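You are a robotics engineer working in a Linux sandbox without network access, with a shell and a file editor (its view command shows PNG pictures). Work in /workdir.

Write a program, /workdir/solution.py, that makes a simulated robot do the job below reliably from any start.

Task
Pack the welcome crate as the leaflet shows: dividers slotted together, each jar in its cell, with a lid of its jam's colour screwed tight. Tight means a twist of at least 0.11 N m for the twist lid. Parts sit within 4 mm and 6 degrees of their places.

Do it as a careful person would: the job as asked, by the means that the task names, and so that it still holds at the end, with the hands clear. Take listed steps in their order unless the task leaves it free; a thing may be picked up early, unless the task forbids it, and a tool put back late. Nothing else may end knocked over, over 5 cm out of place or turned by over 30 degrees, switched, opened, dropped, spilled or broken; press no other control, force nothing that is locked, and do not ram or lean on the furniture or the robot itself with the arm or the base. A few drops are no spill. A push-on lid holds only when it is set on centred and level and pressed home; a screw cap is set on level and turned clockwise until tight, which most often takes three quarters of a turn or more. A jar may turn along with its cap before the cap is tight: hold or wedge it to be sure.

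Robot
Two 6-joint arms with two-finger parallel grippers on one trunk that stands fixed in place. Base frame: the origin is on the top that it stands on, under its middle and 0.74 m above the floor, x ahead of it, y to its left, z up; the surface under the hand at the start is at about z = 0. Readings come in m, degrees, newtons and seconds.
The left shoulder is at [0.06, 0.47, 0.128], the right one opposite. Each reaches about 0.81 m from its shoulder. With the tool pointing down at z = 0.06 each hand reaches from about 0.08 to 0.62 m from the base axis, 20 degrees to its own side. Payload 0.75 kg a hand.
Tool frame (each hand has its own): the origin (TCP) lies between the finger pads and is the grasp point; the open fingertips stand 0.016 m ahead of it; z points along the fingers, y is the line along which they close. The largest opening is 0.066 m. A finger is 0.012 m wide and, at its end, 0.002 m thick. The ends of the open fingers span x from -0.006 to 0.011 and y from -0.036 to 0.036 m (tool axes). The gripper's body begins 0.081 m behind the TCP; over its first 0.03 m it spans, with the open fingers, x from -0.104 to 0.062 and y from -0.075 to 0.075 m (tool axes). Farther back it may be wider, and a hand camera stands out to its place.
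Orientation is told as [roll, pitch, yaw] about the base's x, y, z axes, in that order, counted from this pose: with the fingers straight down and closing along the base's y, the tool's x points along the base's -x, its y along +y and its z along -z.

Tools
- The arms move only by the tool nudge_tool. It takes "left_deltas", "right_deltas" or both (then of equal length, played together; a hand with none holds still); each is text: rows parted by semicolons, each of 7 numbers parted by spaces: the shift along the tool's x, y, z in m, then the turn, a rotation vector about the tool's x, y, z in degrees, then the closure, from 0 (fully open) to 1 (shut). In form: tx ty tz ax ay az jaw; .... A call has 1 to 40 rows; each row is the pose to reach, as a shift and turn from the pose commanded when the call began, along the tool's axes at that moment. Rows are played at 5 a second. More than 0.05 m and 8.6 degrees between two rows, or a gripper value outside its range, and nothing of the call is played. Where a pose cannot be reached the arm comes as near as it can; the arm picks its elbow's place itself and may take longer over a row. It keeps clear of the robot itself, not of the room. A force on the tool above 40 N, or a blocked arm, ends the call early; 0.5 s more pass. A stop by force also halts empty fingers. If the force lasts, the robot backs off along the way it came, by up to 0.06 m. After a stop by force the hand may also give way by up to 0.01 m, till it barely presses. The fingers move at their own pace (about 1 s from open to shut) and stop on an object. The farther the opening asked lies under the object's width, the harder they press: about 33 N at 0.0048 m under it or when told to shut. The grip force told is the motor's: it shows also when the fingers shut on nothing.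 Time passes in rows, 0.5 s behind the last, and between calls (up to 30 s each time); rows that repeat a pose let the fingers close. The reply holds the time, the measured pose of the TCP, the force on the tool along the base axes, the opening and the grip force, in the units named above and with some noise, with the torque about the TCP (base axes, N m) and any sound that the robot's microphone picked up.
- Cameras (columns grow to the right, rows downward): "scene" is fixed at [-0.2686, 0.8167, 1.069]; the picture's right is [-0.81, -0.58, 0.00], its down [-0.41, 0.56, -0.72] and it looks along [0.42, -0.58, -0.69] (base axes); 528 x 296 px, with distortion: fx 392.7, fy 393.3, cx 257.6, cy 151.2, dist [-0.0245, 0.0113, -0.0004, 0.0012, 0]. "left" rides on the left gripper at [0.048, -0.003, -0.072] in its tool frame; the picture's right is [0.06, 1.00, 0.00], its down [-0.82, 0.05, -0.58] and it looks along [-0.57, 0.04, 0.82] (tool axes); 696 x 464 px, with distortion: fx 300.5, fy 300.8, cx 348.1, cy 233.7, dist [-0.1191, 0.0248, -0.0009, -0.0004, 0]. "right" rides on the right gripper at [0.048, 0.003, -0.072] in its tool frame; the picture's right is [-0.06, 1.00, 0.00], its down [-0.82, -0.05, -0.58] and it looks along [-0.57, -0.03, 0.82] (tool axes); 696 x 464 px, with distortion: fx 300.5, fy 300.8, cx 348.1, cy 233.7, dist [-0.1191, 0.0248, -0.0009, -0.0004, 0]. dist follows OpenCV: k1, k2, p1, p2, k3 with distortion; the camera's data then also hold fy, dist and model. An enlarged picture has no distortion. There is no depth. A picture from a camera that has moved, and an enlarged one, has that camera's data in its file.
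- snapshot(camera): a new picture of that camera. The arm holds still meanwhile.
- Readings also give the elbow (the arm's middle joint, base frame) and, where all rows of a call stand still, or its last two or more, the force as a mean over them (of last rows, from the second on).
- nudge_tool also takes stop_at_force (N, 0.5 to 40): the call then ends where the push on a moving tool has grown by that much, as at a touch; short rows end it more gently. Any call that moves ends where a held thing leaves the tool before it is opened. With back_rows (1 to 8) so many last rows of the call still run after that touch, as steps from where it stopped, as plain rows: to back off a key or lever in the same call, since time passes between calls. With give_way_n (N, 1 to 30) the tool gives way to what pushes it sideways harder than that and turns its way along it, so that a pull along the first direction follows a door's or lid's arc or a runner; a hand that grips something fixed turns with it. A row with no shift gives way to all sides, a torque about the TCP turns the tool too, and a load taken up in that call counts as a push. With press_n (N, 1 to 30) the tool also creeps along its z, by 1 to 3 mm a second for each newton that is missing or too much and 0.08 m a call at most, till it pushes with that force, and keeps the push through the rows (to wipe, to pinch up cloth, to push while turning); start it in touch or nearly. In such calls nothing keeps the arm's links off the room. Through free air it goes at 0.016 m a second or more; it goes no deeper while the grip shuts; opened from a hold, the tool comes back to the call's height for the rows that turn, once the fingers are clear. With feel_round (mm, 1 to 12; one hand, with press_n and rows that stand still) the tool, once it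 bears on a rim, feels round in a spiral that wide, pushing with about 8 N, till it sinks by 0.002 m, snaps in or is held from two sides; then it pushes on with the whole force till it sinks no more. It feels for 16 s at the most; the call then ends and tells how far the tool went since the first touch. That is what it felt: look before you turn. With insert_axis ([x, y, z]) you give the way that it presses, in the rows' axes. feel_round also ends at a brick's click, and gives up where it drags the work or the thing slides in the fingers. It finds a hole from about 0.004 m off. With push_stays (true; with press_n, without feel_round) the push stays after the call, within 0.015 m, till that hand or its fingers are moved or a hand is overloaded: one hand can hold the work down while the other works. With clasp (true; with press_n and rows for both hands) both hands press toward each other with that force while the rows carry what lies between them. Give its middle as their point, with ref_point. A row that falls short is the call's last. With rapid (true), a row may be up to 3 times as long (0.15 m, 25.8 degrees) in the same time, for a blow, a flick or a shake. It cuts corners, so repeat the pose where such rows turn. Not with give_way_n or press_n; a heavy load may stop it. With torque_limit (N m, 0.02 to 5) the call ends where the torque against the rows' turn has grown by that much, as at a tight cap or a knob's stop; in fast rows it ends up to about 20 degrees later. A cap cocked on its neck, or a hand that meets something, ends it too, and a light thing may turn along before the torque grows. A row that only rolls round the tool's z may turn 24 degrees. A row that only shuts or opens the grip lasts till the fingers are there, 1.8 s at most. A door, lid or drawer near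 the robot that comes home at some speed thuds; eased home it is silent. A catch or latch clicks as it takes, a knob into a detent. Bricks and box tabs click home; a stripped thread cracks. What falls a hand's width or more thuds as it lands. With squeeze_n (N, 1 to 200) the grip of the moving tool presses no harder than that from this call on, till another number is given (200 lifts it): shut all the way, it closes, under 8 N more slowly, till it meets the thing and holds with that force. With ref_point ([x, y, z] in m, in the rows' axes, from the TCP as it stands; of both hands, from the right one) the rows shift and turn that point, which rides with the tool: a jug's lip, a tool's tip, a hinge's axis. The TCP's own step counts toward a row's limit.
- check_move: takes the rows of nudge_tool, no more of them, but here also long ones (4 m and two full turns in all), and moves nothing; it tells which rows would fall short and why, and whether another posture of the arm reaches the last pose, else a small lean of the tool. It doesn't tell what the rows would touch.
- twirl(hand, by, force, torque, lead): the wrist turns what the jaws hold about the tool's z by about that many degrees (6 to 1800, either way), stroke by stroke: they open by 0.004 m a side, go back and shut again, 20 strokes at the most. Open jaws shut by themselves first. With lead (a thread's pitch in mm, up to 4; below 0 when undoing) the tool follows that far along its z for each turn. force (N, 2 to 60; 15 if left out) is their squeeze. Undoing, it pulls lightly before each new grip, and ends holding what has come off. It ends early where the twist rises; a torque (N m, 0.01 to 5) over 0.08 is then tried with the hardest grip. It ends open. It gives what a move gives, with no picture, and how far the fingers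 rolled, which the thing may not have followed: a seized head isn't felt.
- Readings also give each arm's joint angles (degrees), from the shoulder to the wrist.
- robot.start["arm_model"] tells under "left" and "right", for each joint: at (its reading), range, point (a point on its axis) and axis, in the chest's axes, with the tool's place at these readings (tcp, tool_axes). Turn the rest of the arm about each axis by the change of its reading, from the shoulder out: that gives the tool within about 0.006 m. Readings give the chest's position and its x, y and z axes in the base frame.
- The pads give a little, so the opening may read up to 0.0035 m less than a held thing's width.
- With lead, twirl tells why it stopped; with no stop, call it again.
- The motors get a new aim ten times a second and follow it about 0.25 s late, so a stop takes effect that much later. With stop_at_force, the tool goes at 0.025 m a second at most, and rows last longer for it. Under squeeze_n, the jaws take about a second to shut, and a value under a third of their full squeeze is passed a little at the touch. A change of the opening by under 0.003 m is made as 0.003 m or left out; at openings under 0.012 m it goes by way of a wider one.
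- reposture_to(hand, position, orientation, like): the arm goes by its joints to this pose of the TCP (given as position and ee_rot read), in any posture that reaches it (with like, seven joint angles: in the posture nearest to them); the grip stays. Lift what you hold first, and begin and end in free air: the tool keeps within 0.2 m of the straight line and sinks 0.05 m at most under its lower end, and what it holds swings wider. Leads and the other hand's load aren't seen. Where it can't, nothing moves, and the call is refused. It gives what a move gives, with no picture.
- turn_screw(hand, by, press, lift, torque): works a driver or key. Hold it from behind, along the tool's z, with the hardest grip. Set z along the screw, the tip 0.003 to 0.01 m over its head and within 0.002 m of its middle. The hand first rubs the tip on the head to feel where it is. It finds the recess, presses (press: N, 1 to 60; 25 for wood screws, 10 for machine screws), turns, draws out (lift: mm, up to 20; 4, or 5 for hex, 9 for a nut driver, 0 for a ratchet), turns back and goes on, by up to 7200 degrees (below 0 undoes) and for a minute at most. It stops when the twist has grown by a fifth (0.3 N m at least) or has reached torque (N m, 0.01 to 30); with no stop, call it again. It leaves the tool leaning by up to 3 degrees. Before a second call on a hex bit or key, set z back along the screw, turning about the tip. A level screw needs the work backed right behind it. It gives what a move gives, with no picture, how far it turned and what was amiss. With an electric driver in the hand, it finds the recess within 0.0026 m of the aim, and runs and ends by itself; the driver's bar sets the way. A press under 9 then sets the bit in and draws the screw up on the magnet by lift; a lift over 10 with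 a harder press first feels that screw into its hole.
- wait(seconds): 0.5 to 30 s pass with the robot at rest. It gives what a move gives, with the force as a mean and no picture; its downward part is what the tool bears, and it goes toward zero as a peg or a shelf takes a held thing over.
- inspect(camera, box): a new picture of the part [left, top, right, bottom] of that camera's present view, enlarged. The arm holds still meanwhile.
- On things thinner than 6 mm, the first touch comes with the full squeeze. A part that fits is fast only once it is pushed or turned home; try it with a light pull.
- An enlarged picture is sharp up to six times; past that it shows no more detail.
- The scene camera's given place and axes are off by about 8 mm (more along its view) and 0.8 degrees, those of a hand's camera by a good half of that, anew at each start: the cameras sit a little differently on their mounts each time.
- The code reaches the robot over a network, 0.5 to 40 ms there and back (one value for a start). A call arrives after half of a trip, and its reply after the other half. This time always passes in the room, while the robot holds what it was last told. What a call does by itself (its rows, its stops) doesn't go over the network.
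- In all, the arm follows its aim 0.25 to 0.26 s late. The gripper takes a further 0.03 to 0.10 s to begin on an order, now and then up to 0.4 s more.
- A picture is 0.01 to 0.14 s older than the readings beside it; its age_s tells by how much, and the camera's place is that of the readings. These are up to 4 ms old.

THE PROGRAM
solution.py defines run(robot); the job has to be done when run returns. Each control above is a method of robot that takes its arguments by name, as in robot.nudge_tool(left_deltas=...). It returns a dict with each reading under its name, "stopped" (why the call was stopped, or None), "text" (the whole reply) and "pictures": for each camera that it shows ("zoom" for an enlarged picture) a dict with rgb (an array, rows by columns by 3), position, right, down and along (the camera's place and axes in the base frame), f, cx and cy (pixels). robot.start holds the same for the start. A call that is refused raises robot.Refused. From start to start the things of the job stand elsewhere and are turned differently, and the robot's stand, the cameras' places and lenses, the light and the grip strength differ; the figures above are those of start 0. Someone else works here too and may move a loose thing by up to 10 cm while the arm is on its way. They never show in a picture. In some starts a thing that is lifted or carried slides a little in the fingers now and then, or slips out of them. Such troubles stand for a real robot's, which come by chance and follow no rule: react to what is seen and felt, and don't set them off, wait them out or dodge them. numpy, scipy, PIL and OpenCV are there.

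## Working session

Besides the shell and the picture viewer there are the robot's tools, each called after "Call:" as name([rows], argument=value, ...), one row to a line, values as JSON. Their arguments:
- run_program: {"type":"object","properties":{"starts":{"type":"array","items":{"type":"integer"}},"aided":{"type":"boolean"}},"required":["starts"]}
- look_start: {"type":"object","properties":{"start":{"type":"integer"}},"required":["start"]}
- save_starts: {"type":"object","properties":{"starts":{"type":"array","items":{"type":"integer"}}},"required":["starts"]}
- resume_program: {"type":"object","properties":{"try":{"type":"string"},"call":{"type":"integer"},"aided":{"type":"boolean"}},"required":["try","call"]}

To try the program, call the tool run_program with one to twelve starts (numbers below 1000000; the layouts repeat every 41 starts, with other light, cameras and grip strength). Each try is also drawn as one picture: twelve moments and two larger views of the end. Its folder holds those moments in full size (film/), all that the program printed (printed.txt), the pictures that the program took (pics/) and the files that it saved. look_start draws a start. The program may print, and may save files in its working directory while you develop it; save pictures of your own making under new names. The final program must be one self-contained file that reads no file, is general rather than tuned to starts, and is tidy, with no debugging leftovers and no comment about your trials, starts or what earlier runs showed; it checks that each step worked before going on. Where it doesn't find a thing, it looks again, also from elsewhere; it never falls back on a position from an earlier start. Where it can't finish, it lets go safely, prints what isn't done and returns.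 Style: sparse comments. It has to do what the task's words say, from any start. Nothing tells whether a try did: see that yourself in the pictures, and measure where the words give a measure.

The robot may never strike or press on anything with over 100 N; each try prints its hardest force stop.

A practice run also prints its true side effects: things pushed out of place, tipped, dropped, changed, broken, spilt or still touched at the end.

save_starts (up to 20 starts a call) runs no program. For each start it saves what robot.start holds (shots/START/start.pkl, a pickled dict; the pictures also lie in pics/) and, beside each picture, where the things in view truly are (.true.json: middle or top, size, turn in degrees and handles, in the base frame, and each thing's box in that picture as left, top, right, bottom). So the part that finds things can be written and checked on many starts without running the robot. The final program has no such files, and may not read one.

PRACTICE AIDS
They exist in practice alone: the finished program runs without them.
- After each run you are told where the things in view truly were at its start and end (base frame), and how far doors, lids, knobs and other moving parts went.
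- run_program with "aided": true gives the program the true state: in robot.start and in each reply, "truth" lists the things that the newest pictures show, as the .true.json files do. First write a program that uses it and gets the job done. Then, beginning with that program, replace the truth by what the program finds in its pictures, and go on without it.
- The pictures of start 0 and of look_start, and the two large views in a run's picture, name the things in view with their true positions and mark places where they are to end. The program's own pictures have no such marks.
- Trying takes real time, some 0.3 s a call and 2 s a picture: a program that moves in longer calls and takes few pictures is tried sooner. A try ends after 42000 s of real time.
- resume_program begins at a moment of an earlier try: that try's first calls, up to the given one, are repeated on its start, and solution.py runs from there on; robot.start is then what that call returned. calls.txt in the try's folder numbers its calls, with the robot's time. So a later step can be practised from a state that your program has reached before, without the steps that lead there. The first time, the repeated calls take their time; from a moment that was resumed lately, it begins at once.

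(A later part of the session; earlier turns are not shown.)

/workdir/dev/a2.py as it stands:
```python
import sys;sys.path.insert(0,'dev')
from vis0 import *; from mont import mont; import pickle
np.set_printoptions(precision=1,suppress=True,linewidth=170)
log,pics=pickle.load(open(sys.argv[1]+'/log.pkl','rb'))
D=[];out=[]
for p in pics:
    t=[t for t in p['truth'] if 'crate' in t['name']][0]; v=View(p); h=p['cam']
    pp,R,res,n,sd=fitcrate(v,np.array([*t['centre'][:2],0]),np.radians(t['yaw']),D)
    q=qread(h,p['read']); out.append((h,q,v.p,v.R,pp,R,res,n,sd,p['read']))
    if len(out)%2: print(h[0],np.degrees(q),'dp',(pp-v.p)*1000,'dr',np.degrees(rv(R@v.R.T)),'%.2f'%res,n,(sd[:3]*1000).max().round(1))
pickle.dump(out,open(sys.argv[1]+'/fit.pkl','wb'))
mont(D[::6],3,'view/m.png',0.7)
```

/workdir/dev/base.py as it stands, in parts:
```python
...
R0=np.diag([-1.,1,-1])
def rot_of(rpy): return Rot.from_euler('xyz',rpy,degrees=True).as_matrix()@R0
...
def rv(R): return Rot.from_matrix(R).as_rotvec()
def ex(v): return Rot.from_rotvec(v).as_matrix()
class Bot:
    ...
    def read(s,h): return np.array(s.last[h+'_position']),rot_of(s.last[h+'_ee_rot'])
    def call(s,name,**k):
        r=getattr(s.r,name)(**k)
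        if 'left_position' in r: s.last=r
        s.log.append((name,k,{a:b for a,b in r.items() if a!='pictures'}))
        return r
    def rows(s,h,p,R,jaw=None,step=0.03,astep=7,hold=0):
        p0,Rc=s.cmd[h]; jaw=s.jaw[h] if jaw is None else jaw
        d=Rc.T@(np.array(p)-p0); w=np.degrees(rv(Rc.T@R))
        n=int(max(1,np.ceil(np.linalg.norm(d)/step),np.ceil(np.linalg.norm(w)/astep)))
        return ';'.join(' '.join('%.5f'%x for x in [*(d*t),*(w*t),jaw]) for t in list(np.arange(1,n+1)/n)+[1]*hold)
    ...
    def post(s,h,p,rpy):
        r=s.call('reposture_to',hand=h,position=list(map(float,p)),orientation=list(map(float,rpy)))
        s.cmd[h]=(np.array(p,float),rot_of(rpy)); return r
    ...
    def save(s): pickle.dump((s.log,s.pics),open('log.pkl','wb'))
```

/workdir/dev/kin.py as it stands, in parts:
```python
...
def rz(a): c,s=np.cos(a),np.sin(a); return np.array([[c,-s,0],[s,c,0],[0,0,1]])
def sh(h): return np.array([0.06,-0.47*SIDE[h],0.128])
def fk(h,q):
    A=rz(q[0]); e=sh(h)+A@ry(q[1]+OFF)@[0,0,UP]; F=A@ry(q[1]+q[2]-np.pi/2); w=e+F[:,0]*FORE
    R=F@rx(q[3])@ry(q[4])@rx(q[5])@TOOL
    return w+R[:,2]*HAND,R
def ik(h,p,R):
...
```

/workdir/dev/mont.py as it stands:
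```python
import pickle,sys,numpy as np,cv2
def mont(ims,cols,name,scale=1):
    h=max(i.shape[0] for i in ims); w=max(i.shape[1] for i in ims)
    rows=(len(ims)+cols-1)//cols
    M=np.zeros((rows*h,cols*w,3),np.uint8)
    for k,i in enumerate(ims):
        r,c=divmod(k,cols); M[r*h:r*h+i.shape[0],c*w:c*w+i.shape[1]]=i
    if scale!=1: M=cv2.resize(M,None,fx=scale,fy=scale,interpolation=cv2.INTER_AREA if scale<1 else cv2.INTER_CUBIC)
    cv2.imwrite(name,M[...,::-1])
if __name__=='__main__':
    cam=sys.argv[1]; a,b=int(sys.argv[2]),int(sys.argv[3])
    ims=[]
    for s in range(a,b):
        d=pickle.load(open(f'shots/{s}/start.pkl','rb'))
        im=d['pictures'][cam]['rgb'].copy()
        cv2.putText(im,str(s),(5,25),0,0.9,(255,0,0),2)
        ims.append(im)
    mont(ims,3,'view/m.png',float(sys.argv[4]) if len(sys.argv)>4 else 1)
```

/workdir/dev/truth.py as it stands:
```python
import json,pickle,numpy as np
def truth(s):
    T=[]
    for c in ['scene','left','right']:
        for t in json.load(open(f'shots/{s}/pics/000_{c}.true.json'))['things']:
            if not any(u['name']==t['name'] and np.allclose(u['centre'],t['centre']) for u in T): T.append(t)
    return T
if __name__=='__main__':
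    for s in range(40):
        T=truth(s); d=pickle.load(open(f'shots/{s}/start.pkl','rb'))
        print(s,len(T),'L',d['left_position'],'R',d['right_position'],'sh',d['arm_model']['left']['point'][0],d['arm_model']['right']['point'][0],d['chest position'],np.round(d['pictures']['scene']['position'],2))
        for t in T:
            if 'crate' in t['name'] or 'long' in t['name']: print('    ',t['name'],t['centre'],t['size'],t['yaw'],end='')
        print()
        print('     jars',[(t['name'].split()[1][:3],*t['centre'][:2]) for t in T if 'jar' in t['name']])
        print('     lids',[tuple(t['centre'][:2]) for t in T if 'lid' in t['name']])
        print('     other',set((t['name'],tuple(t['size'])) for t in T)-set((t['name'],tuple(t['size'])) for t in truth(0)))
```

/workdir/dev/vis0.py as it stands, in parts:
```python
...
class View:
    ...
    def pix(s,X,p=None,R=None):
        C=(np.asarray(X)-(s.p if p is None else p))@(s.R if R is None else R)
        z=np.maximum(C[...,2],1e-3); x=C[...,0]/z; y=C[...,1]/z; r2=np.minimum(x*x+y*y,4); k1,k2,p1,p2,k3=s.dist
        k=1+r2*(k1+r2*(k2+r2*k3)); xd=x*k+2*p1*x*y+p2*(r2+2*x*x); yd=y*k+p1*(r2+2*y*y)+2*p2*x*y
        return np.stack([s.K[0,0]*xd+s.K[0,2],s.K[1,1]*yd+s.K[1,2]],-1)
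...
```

View /workdir/view/m.png

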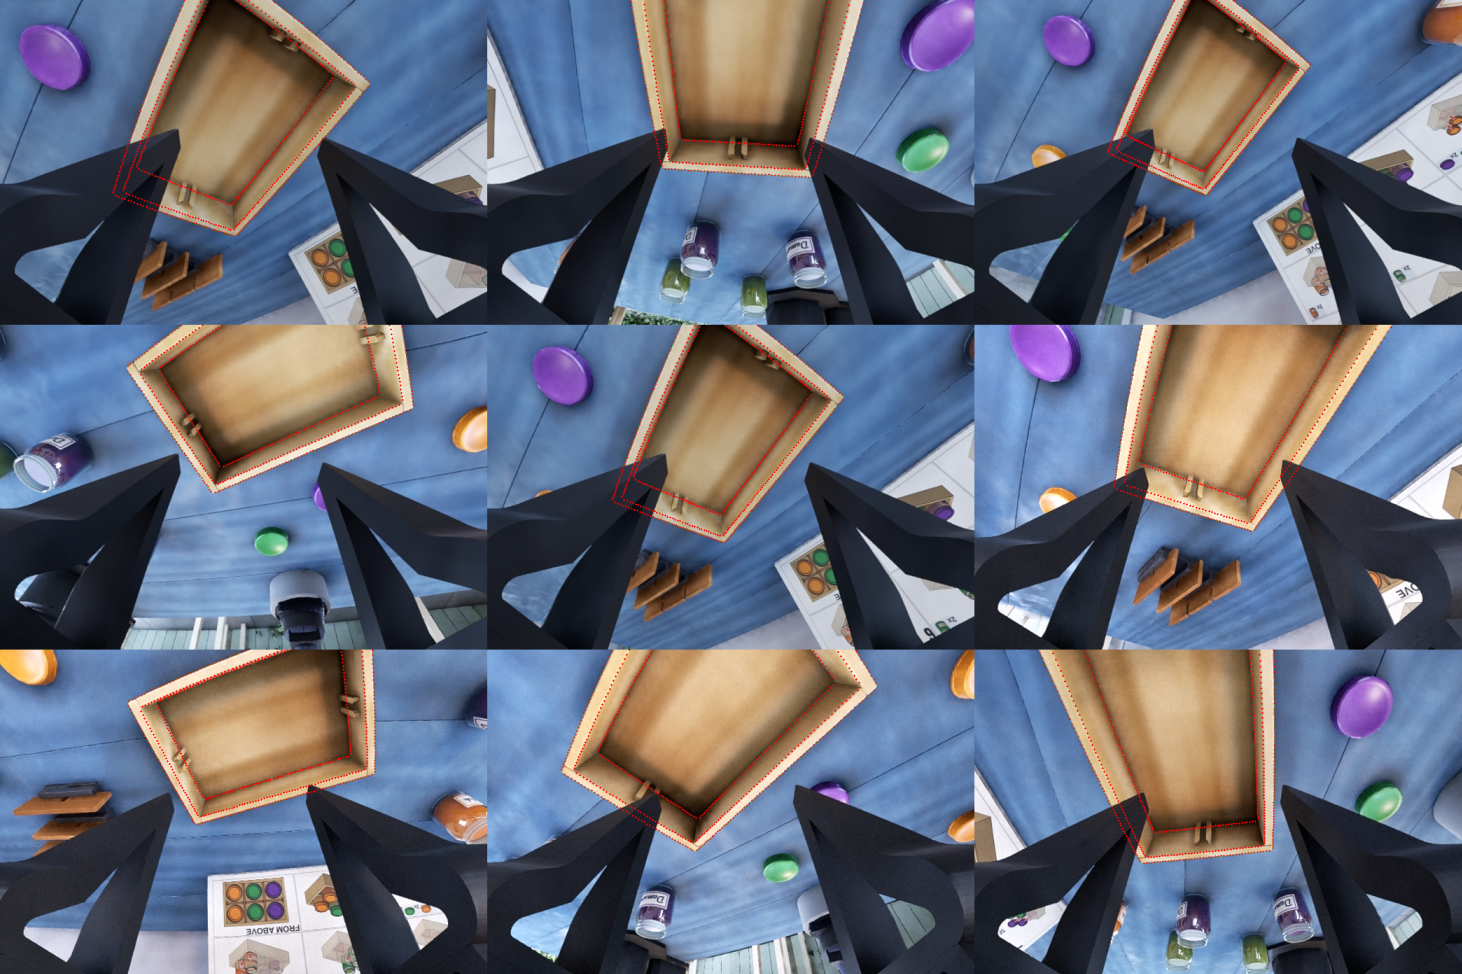

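```bash
cd /workdir; python3 dev/a2.py runs/007_start26 >/dev/null; cat > dev/a3.py <<'E'
import sys;sys.path.insert(0,'dev')
from vis0 import *; import pickle
from scipy.optimize import least_squares
np.set_printoptions(precision=2,suppress=True,linewidth=170)
for run in sys.argv[1:]:
  F=pickle.load(open(run+'/fit.pkl','rb'))
  for h in('left','right'):
    D=[f for f in F if f[0]==h and f[8][:3].max()<0.001 and f[6]<0.2]
    S=[]
    for f in D:
        L=f[9]; pt,Rt=np.array(L[h+'_position']),rot_of(L[h+'_ee_rot']); q=ik(h,pt,Rt)
        S.append((q,Rt.T@(f[2]-pt),Rt.T@f[3],f[4],f[5]))
    cp=np.mean([s[1] for s in S],0); cR=S[0][2]
    cR=ex(np.mean([rv(s[2]@cR.T) for s in S],0))@cR
    print(run,h,len(D),'cam',cp*1000,np.std([s[1] for s in S],0)*1000)
    def res(x,model):
        o=[]
        for q,_,_,pp,RR in S:
            if model=='joint': p,R=fk(h,q+x[:6])
            elif model=='cart': p,R=fk(h,q); p=p+x[:3]; R=ex(x[3:6])@R
            if model=='joint': p=p+x[12:15]
            P=p+R@(cp+x[6:9]); Q=R@ex(x[9:12])@cR
            # compare at the crate
            c=pp+RR[:,2]*0.18; d=P+Q@RR.T@(c-pp)-c
            o.append(np.r_[d*1000,np.degrees(rv(Q@RR.T))])
        return np.array(o)
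    for model in('joint','cart'):
        r=least_squares(lambda x:np.r_[(res(x,model)*[1,1,1,2,2,2]).ravel(),x[:6]*3,x[6:9]*30,x[9:12]*30,x[12:]*300],np.zeros(15),loss='soft_l1',f_scale=0.5); x=r.x
        print(' ',model,np.degrees(x[:6]) if model=='joint' else (x[:3]*1000,np.degrees(x[3:6])),'cam',x[6:9]*1000,np.degrees(x[9:12]),x[12:]*1000,'rms',res(x,model).std(0))
E
python3 dev/a3.py runs/007_start1 runs/007_start26
```

```text
runs/007_start1 left 25 cam [ 46.64  -2.74 -71.4 ] [0.18 0.16 0.15]
  joint [-1.43  0.39 -0.1   4.12 -0.56 -3.73] cam [ 4.18 -3.03  2.38] [ 0.15  0.03 -0.03] [-0.32 -3.28  0.69] rms [0.26 0.28 0.47 0.11 0.2  0.06]
  cart (array([ 1.95, -4.62, -4.36]), array([ 1.81, -3.58, -3.51])) cam [ 3.25 -7.98  0.28] [ 0.12 -0.01 -6.  ] [0. 0. 0.] rms [0.64 0.52 1.43 0.16 0.18 0.33]
runs/007_start1 right 26 cam [ 47.79   2.39 -72.09] [0.16 0.17 0.14]
  joint [-0.06 -0.57  0.69  0.84 -1.97  0.71] cam [7.91 3.34 1.63] [ 0.16 -0.49 -0.  ] [-1.86 -1.4  -0.14] rms [0.29 0.33 0.6  0.12 0.15 0.06]
  cart (array([-1.61,  3.53, -2.78]), array([ 1.99, -0.2 , -0.18])) cam [ 7.92  3.94 -2.37] [ 0.14 -0.58  0.56] [0. 0. 0.] rms [0.31 0.3  0.55 0.17 0.17 0.24]
runs/007_start26 left 24 cam [ 46.6   -2.61 -71.43] [0.15 0.15 0.16]
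  joint [-0.1   0.11  0.05  1.33  1.18 -1.79] cam [ 4.25 -4.68 -4.13] [-0.14 -0.11 -0.01] [ 2.06 -2.33  0.84] rms [0.51 0.27 0.74 0.17 0.28 0.1 ]
  cart (array([3.07, 2.99, 2.56]), array([ 1.75, -0.36, -1.66])) cam [ 3.63 -7.38 -1.42] [-0.15 -0.04 -3.3 ] [0. 0. 0.] rms [0.66 0.45 1.   0.22 0.33 0.2 ]
runs/007_start26 right 22 cam [ 47.81   2.49 -72.05] [0.16 0.16 0.18]
  joint [ 0.16  0.11  0.24 -0.82  1.51 -1.21] cam [-5.91 -0.01  4.7 ] [-0.3   0.2  -0.01] [6.05 1.16 0.38] rms [0.24 0.19 0.51 0.19 0.16 0.06]
  cart (array([ 4.82, -4.49,  3.92]), array([-1.96,  0.13,  1.45])) cam [-6.06  0.05 10.12] [-0.32  0.3   0.14] [0. 0. 0.] rms [0.32 0.43 0.63 0.2  0.18 0.2 ]
```

```bash
cd /workdir
cat > dev/a4.py <<'E'
import sys;sys.path.insert(0,'dev')
from vis0 import *; import pickle
from mont import mont
np.set_printoptions(precision=1,suppress=True,linewidth=170)
CAL={'left':([-1.43,0.39,-0.1,4.12,-0.56,-3.73],[4.18,-3.03,2.38],[0.15,0.03,-0.03],[-0.32,-3.28,0.69]),'right':([-0.06,-0.57,0.69,0.84,-1.97,0.71],[7.91,3.34,1.63],[0.16,-0.49,0],[-1.86,-1.4,-0.14])}
def tv(p):
    v=View(p); h=p['cam']; L=p['read']; pt,Rt=np.array(L[h+'_position']),rot_of(L[h+'_ee_rot']); q=ik(h,pt,Rt); c=CAL[h]
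    cp,cR=Rt.T@(v.p-pt),Rt.T@v.R; P,R=fk(h,q+np.radians(c[0])); v.p=P+np.array(c[3])/1e3+R@(cp+np.array(c[1])/1e3); v.R=R@ex(np.radians(c[2]))@cR
    return v
log,pics=pickle.load(open('runs/006_start1/log.pkl','rb')); P={p['tag']:p for p in pics}
def ortho(v,o,a,b,w,h,s=1e-4):
    U,V=np.meshgrid(np.arange(-w,w,s),np.arange(h[1],h[0],-s)); X=o+U[...,None]*a+V[...,None]*b; uv=v.pix(X).astype(np.float32)
    im=cv2.remap(v.rgb,uv[...,0],uv[...,1],cv2.INTER_CUBIC)
    for k in range(int(-w*1000),int(w*1000)+1):
        x=int((k/1000+w)/s); cv2.line(im,(x,0),(x,im.shape[0] if k%10==0 else 12 if k%5==0 else 6),(255,255,0) if k else (255,0,0),1)
    for k in range(int(h[0]*1000),int(h[1]*1000)+1):
        y=int((h[1]-k/1000)/s); cv2.line(im,(0,y),(im.shape[1] if k%10==0 else 12 if k%5==0 else 6,y),(255,255,0) if k else (255,0,0),1)
    return im
if __name__=='__main__':
    ims=[]; Z=np.array([0,0,1.])
    v=tv(P['jar2']); c=np.array([.322,.244,0]); d=c-v.p; d[2]=0; d/=np.linalg.norm(d); print(v.p,np.linalg.norm((c-v.p)[:2]))
    ims.append(ortho(v,c,np.cross(d,Z),Z,.035,(-.004,.071),1.25e-4))
    v=tv(P['jar1']); ims.append(ortho(v,c+Z*.066,np.array([1,0,0.]),np.array([0,1,0.]),.035,(-.035,.035),1.25e-4))
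    v=tv(P['lid1']); ims.append(ortho(v,np.array([.248,-.227,.012]),np.array([1,0,0.]),np.array([0,1,0.]),.035,(-.035,.035),1.25e-4))
    v=tv(P['guide1']); R=rz(np.radians(104)); c=np.array([.34,-.01,0])
    ims.append(ortho(v,c+R@[-.084,0,0],R[:,1],Z,.02,(0,.05),8e-5))
    v=tv(P['rack3']); R=rz(np.radians(-92)); c=np.array([.478,-.26,0])
    ims.append(ortho(v,c+R@[-.031,0,.046],R[:,0],R[:,1],.02,(-.02,.02),8e-5))
    v=tv(P['rack1']); c=np.array([.398,-.257,0])
    ims.append(ortho(v,c+R@[0,-.003,0],R[:,0],Z,.062,(0,.05),2.2e-4))
    mont(ims,3,'view/m.png')
E
python3 dev/a4.py
```

```text
[0.2 0.4 0.1] 0.16813214305752042
```

View /workdir/view/m.png

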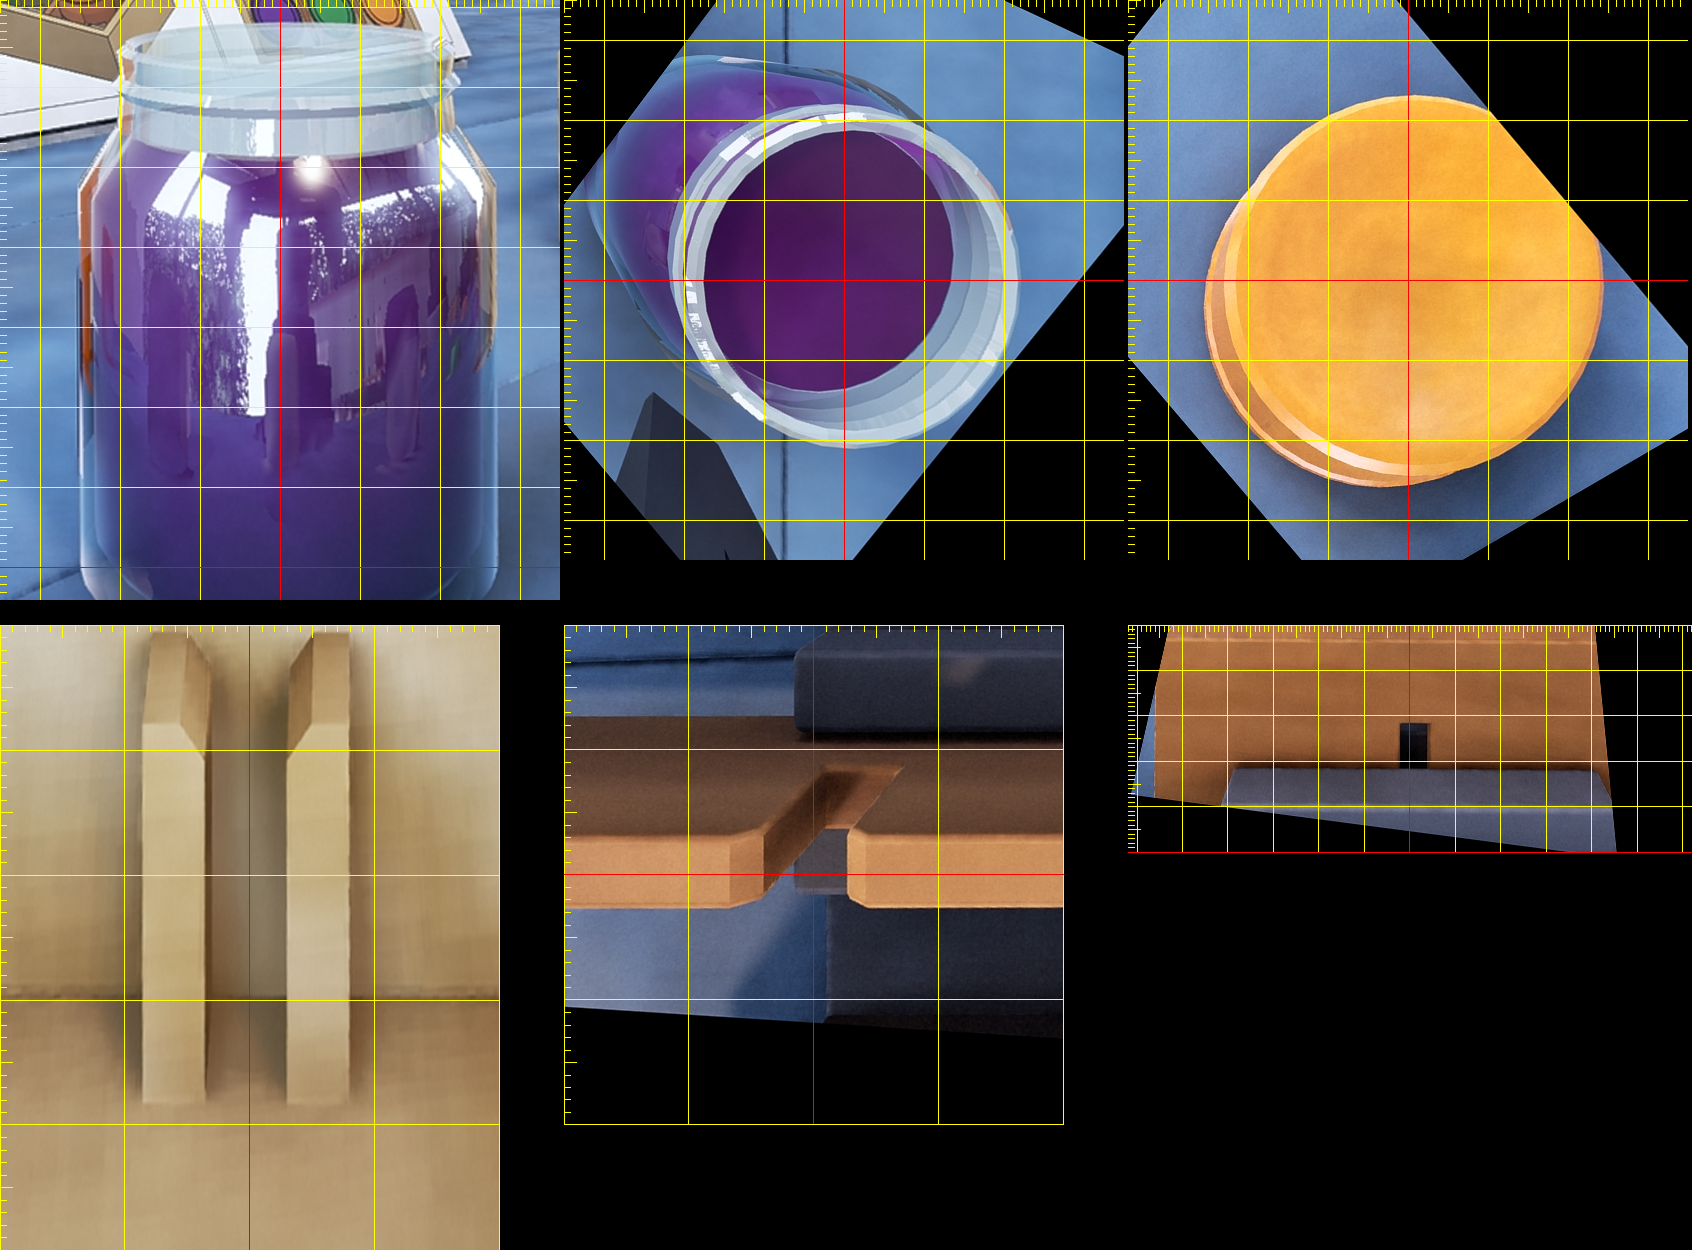

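```bash
cd /workdir
cat > dev/a5.py <<'E'
from a4 import *
ims=[]
for tag,ax in(('grip2',1),('grip3',0),('grip1',0)):
    p=P[tag]; v=tv(p); L=p['read']; h='left'; q=ik(h,np.array(L[h+'_position']),rot_of(L[h+'_ee_rot'])); T,R=fk(h,q+np.radians(CAL[h][0])); T=T+np.array(CAL[h][3])/1e3
    v.rgb=(255*(v.rgb/255.)**0.5).astype(np.uint8); print(R.T@(v.p-T)*1000)
    if tag!='grip1': ims.append(ortho(v,T+R[:,1]*(0.033*np.sign((v.p-T)@R[:,1]) if ax==0 else 0),R[:,ax],-R[:,2],.11,(-.03,.15),3e-4))
mont(ims,2,'view/m.png')
log,pics=pickle.load(open('runs/005_start15/log.pkl','rb'))
ims=[]
for p in pics[-2:]:
    im=cv2.resize((255*(p['rgb']/255.)**0.5).astype(np.uint8),None,fx=1.2,fy=1.2)
    for k in range(0,700,50): cv2.line(im,(int(k*1.2),0),(int(k*1.2),600),(255,255,0) if k%100 else (255,0,0),1); cv2.line(im,(0,int(k*1.2)),(900,int(k*1.2)),(255,255,0) if k%100 else (255,0,0),1)
    ims.append(im)
mont(ims,2,'view/m1.png')
E
PYTHONPATH=dev python3 dev/a5.py
```

```text
Traceback (most recent call last):
  File "/workdir/dev/a5.py", line 1, in <module>
    from a4 import *
  File "/workdir/dev/a4.py", line 2, in <module>
    from vis0 import *; import pickle
    ^^^^^^^^^^^^^^^^^^
  File "/workdir/dev/vis0.py", line 1, in <module>
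    import numpy as np, cv2
ModuleNotFoundError: No module named 'cv2'
```

View /workdir/view/m.png

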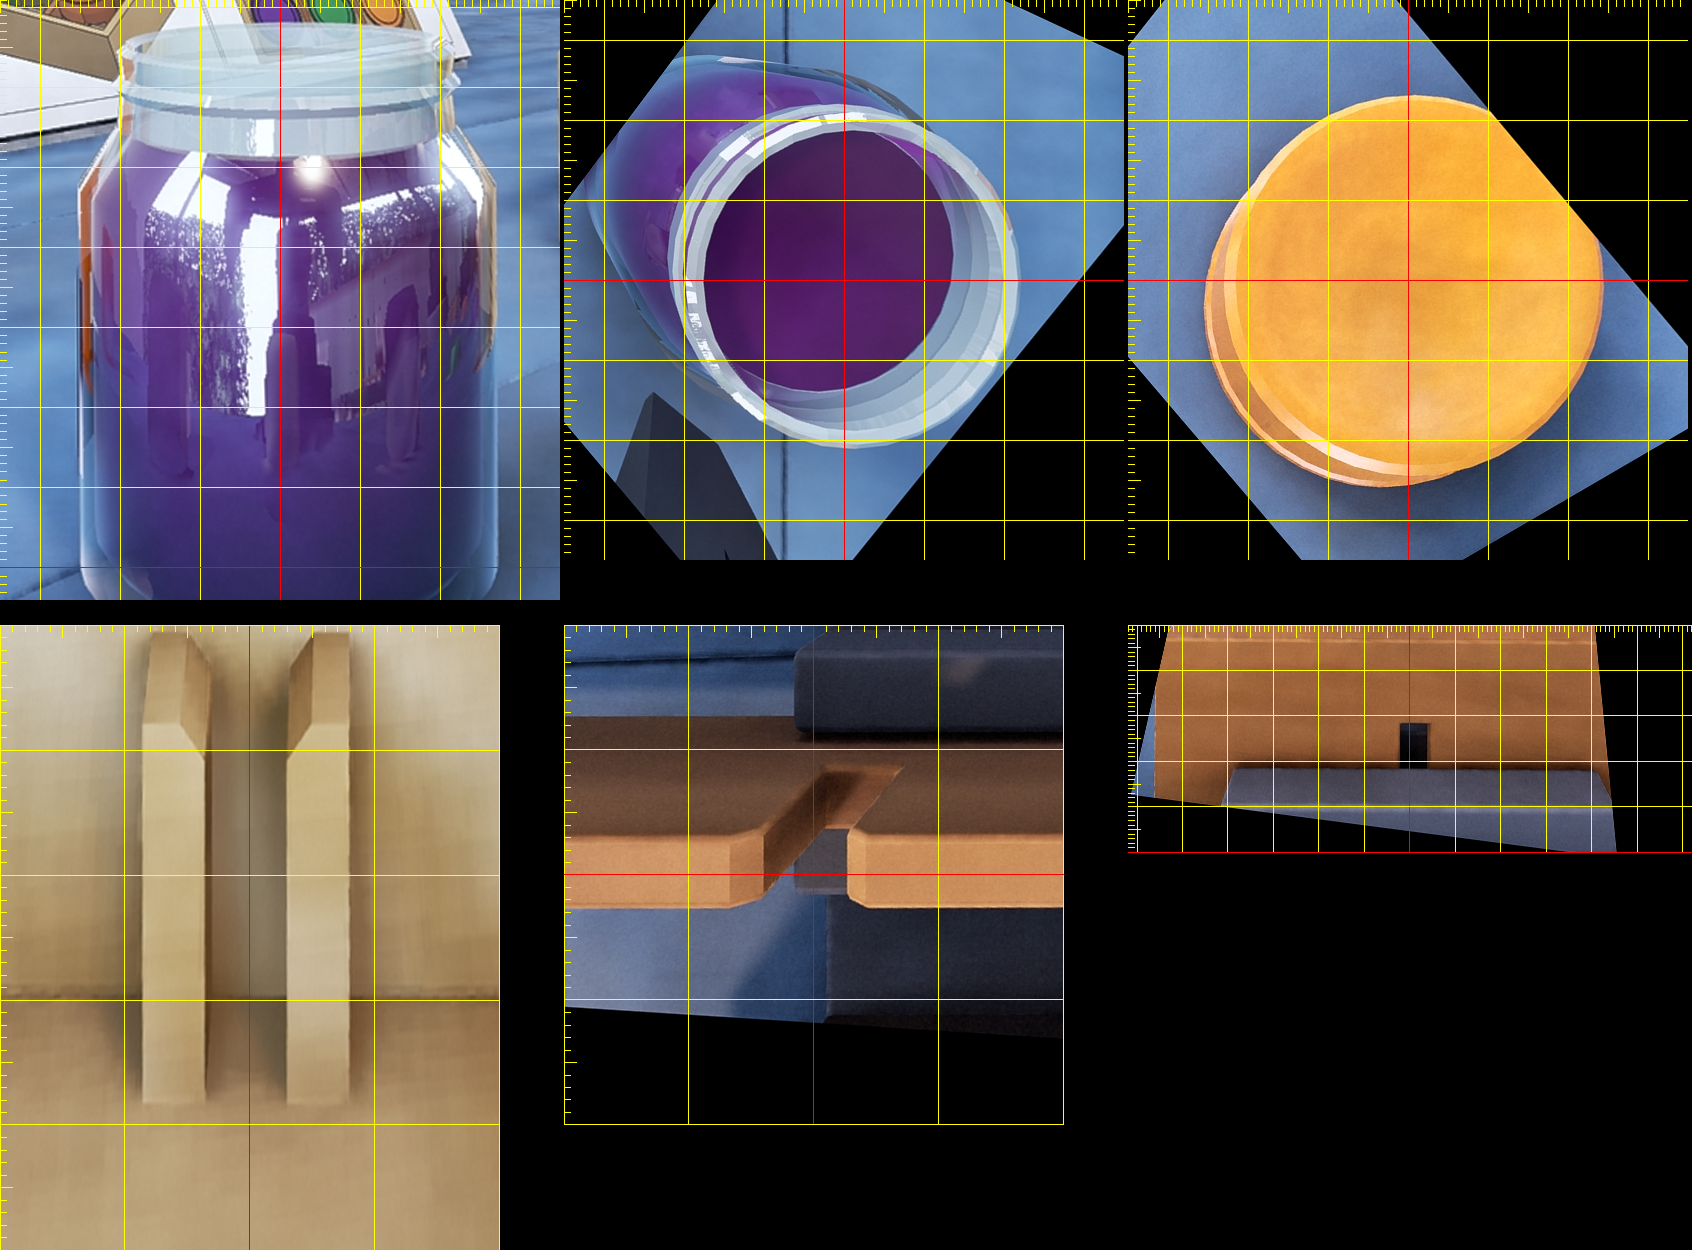

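View /workdir/view/m1.png

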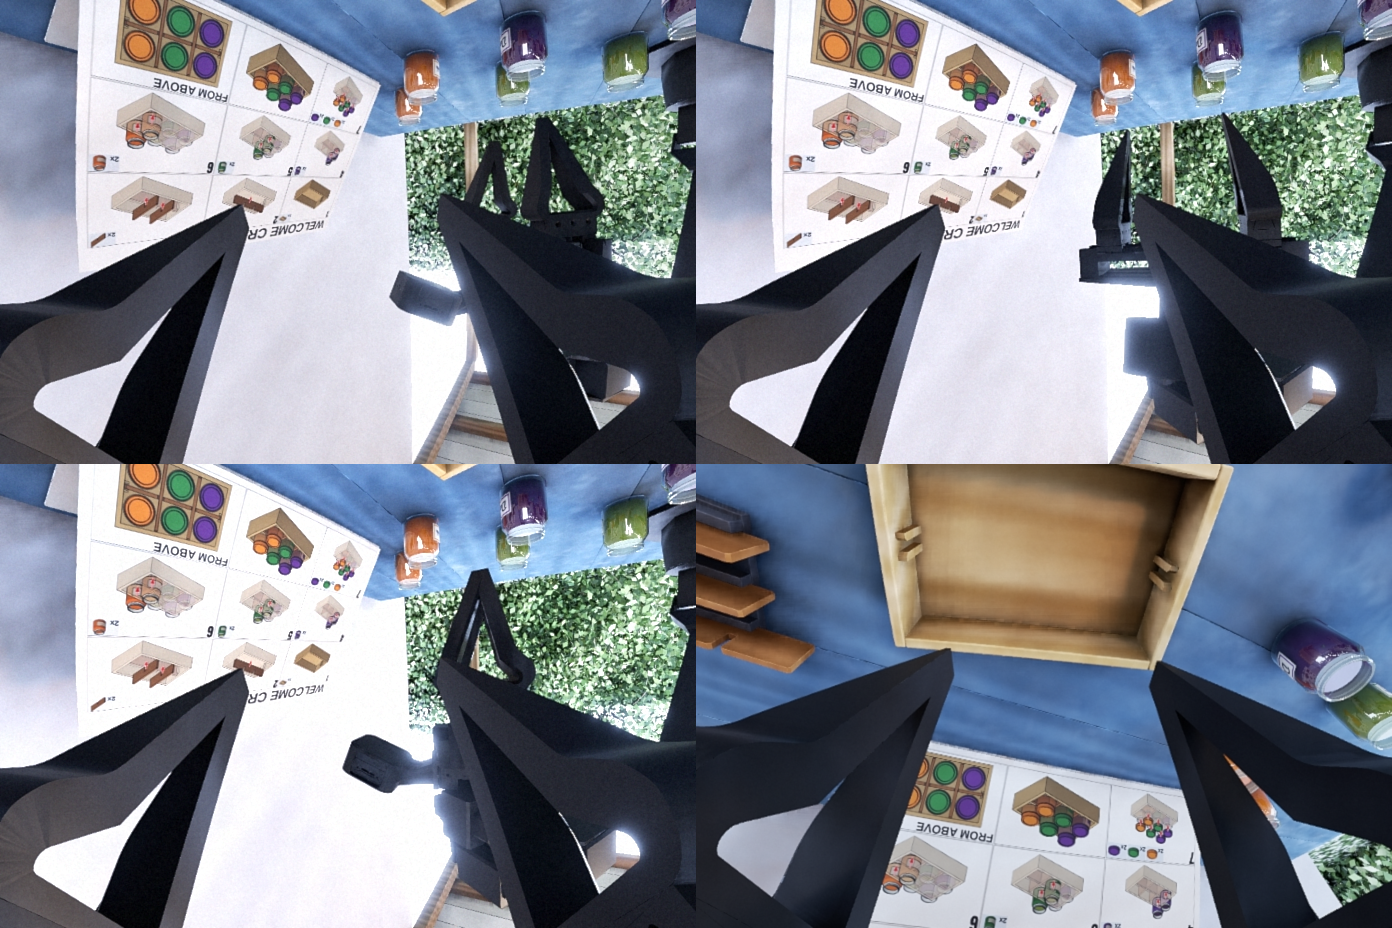

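```bash
cd /workdir; python3 dev/a5.py && python3 -c "
import cv2,numpy as np
a=cv2.imread('view/m.png');b=cv2.imread('view/m1.png');w=max(a.shape[1],b.shape[1])
cv2.imwrite('view/m.png',np.vstack([np.pad(x,((0,0),(0,w-x.shape[1]),(0,0))) for x in(a,b)]))"
```

```text
[-236.2   -8.2  -49.7]
[   4.7 -236.   -49.9]
[-161.7 -234.9  -49.7]
```

View /workdir/view/m.png

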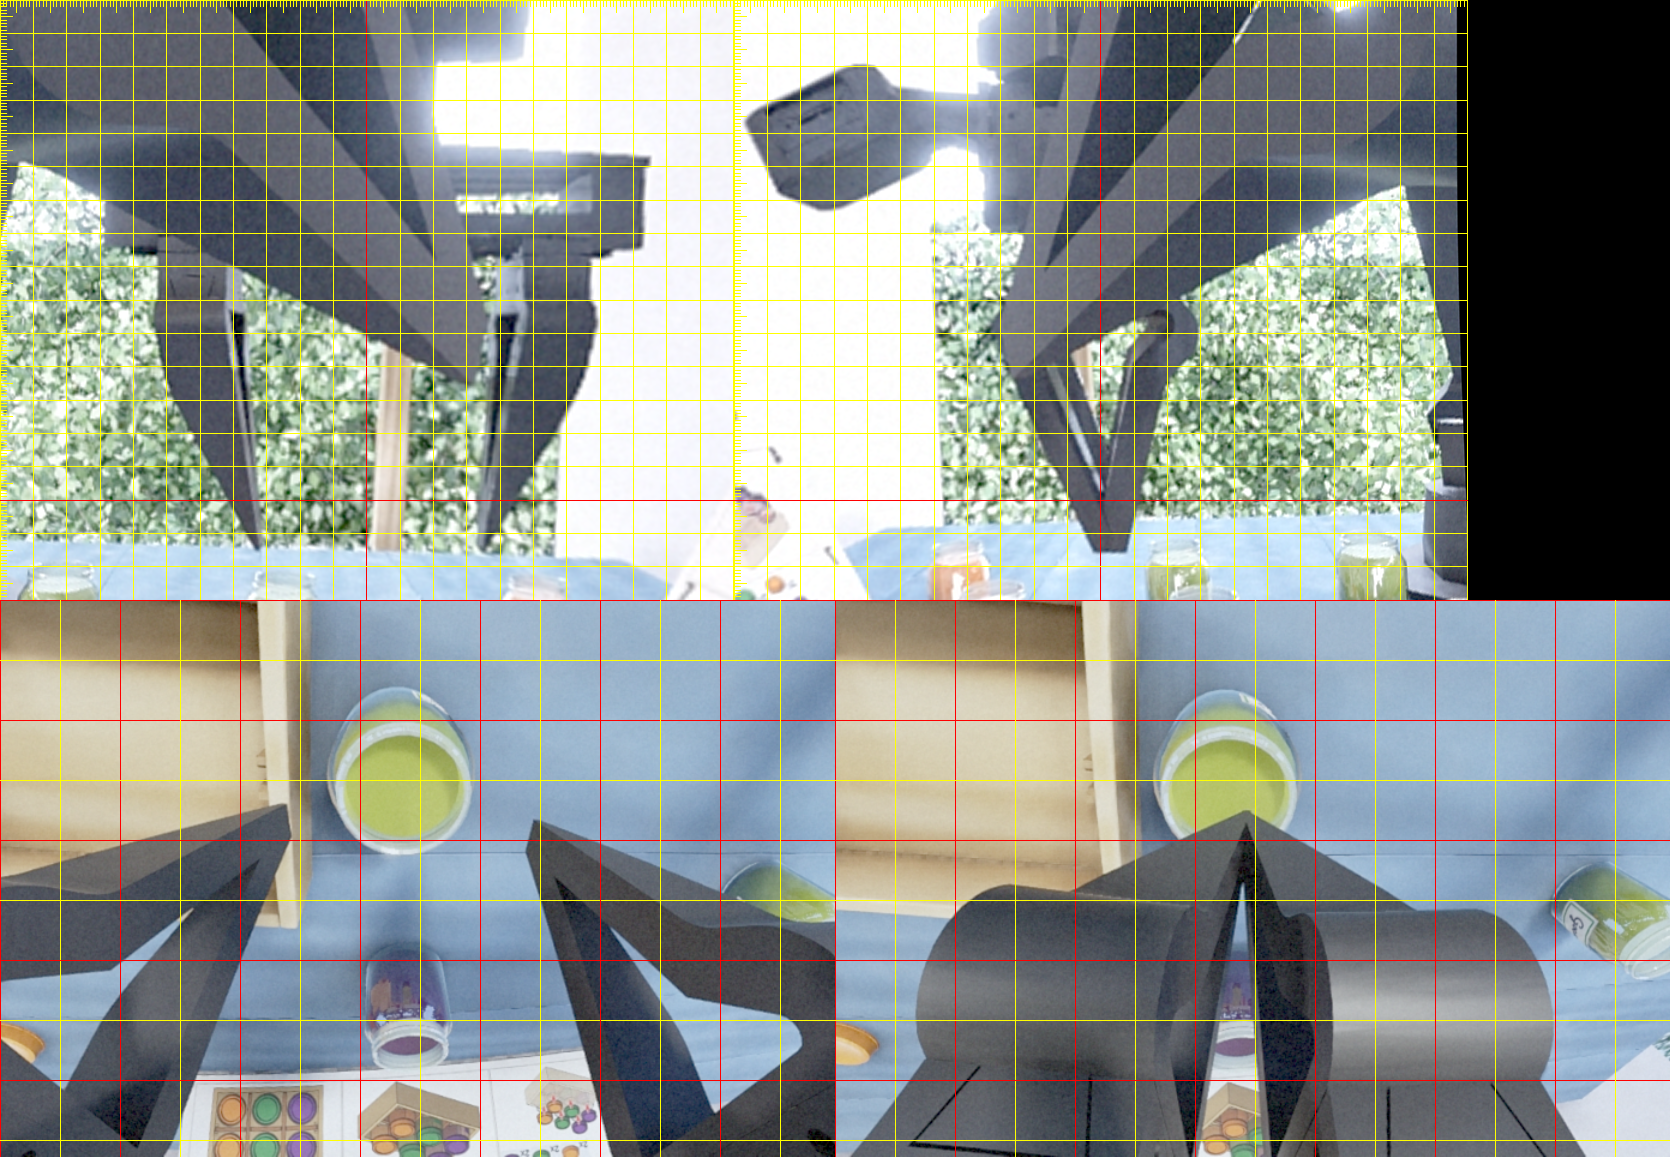

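```bash
cd /workdir
cat > dev/e4.py <<'E'
def run(robot):
    b=Bot(robot); out=[]
    def jgo(h,q,n,hold):
        p0,Rc=b.cmd[h]; q0=ik(h,p0,Rc); rows=[]
        n=max(n,int(np.abs(q-q0).max()/np.radians(3))+1)
        for t in list(np.arange(1,n+1)/n)+[1]*hold:
            p,R=fk(h,q0+(q-q0)*t); rows.append(' '.join('%.5f'%x for x in [*(Rc.T@(p-p0)),*np.degrees(rv(Rc.T@R)),0]))
        r=b.call('nudge_tool',**{h+'_deltas':';'.join(rows)}); b.cmd[h]=(p,R)
        return ik(h,*b.read(h))-q
    try:
        for h,s in(('left',-1),('right',1)):
            b.post(h,[0.36,-s*0.47,0.22],[0,0,0])
        for h,s in(('left',-1),('right',1)):
            for r in(0.2,0.3,0.4,0.47,0.53):
                az=s*np.radians(60 if r>0.35 else 10)
                q=ik(h,sh(h)*[1,1,0]+rz(az)@[r,0,0.16],rz(az)@R0); jgo(h,q,1,0)
                for n,hold in((1,0),(8,0)):
                    for d in(1,-1):
                        jgo(h,q-d*np.radians([2,3.5,3,2,2,2])*[1,1,1,1,1,1],2,0)
                        e=jgo(h,q,n,hold); F=b.last[h+'_force']+b.last[h+'_ft_torque']
                        b.call('wait',seconds=2); e2=ik(h,*b.read(h))-q
                        out.append((h,r,n,d,q,e,e2,F))
                        print(h[0],r,n,d,np.round(np.degrees(e),2),np.round(np.degrees(e2-e),2))
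            jgo(h,ik(h,np.array([0.36,-s*0.47,0.22]),R0),1,0)
    finally: b.save(); pickle.dump(out,open('out.pkl','wb'))
E
cat dev/base.py dev/kin.py dev/e4.py > solution.py
```

```text
(no output)
```

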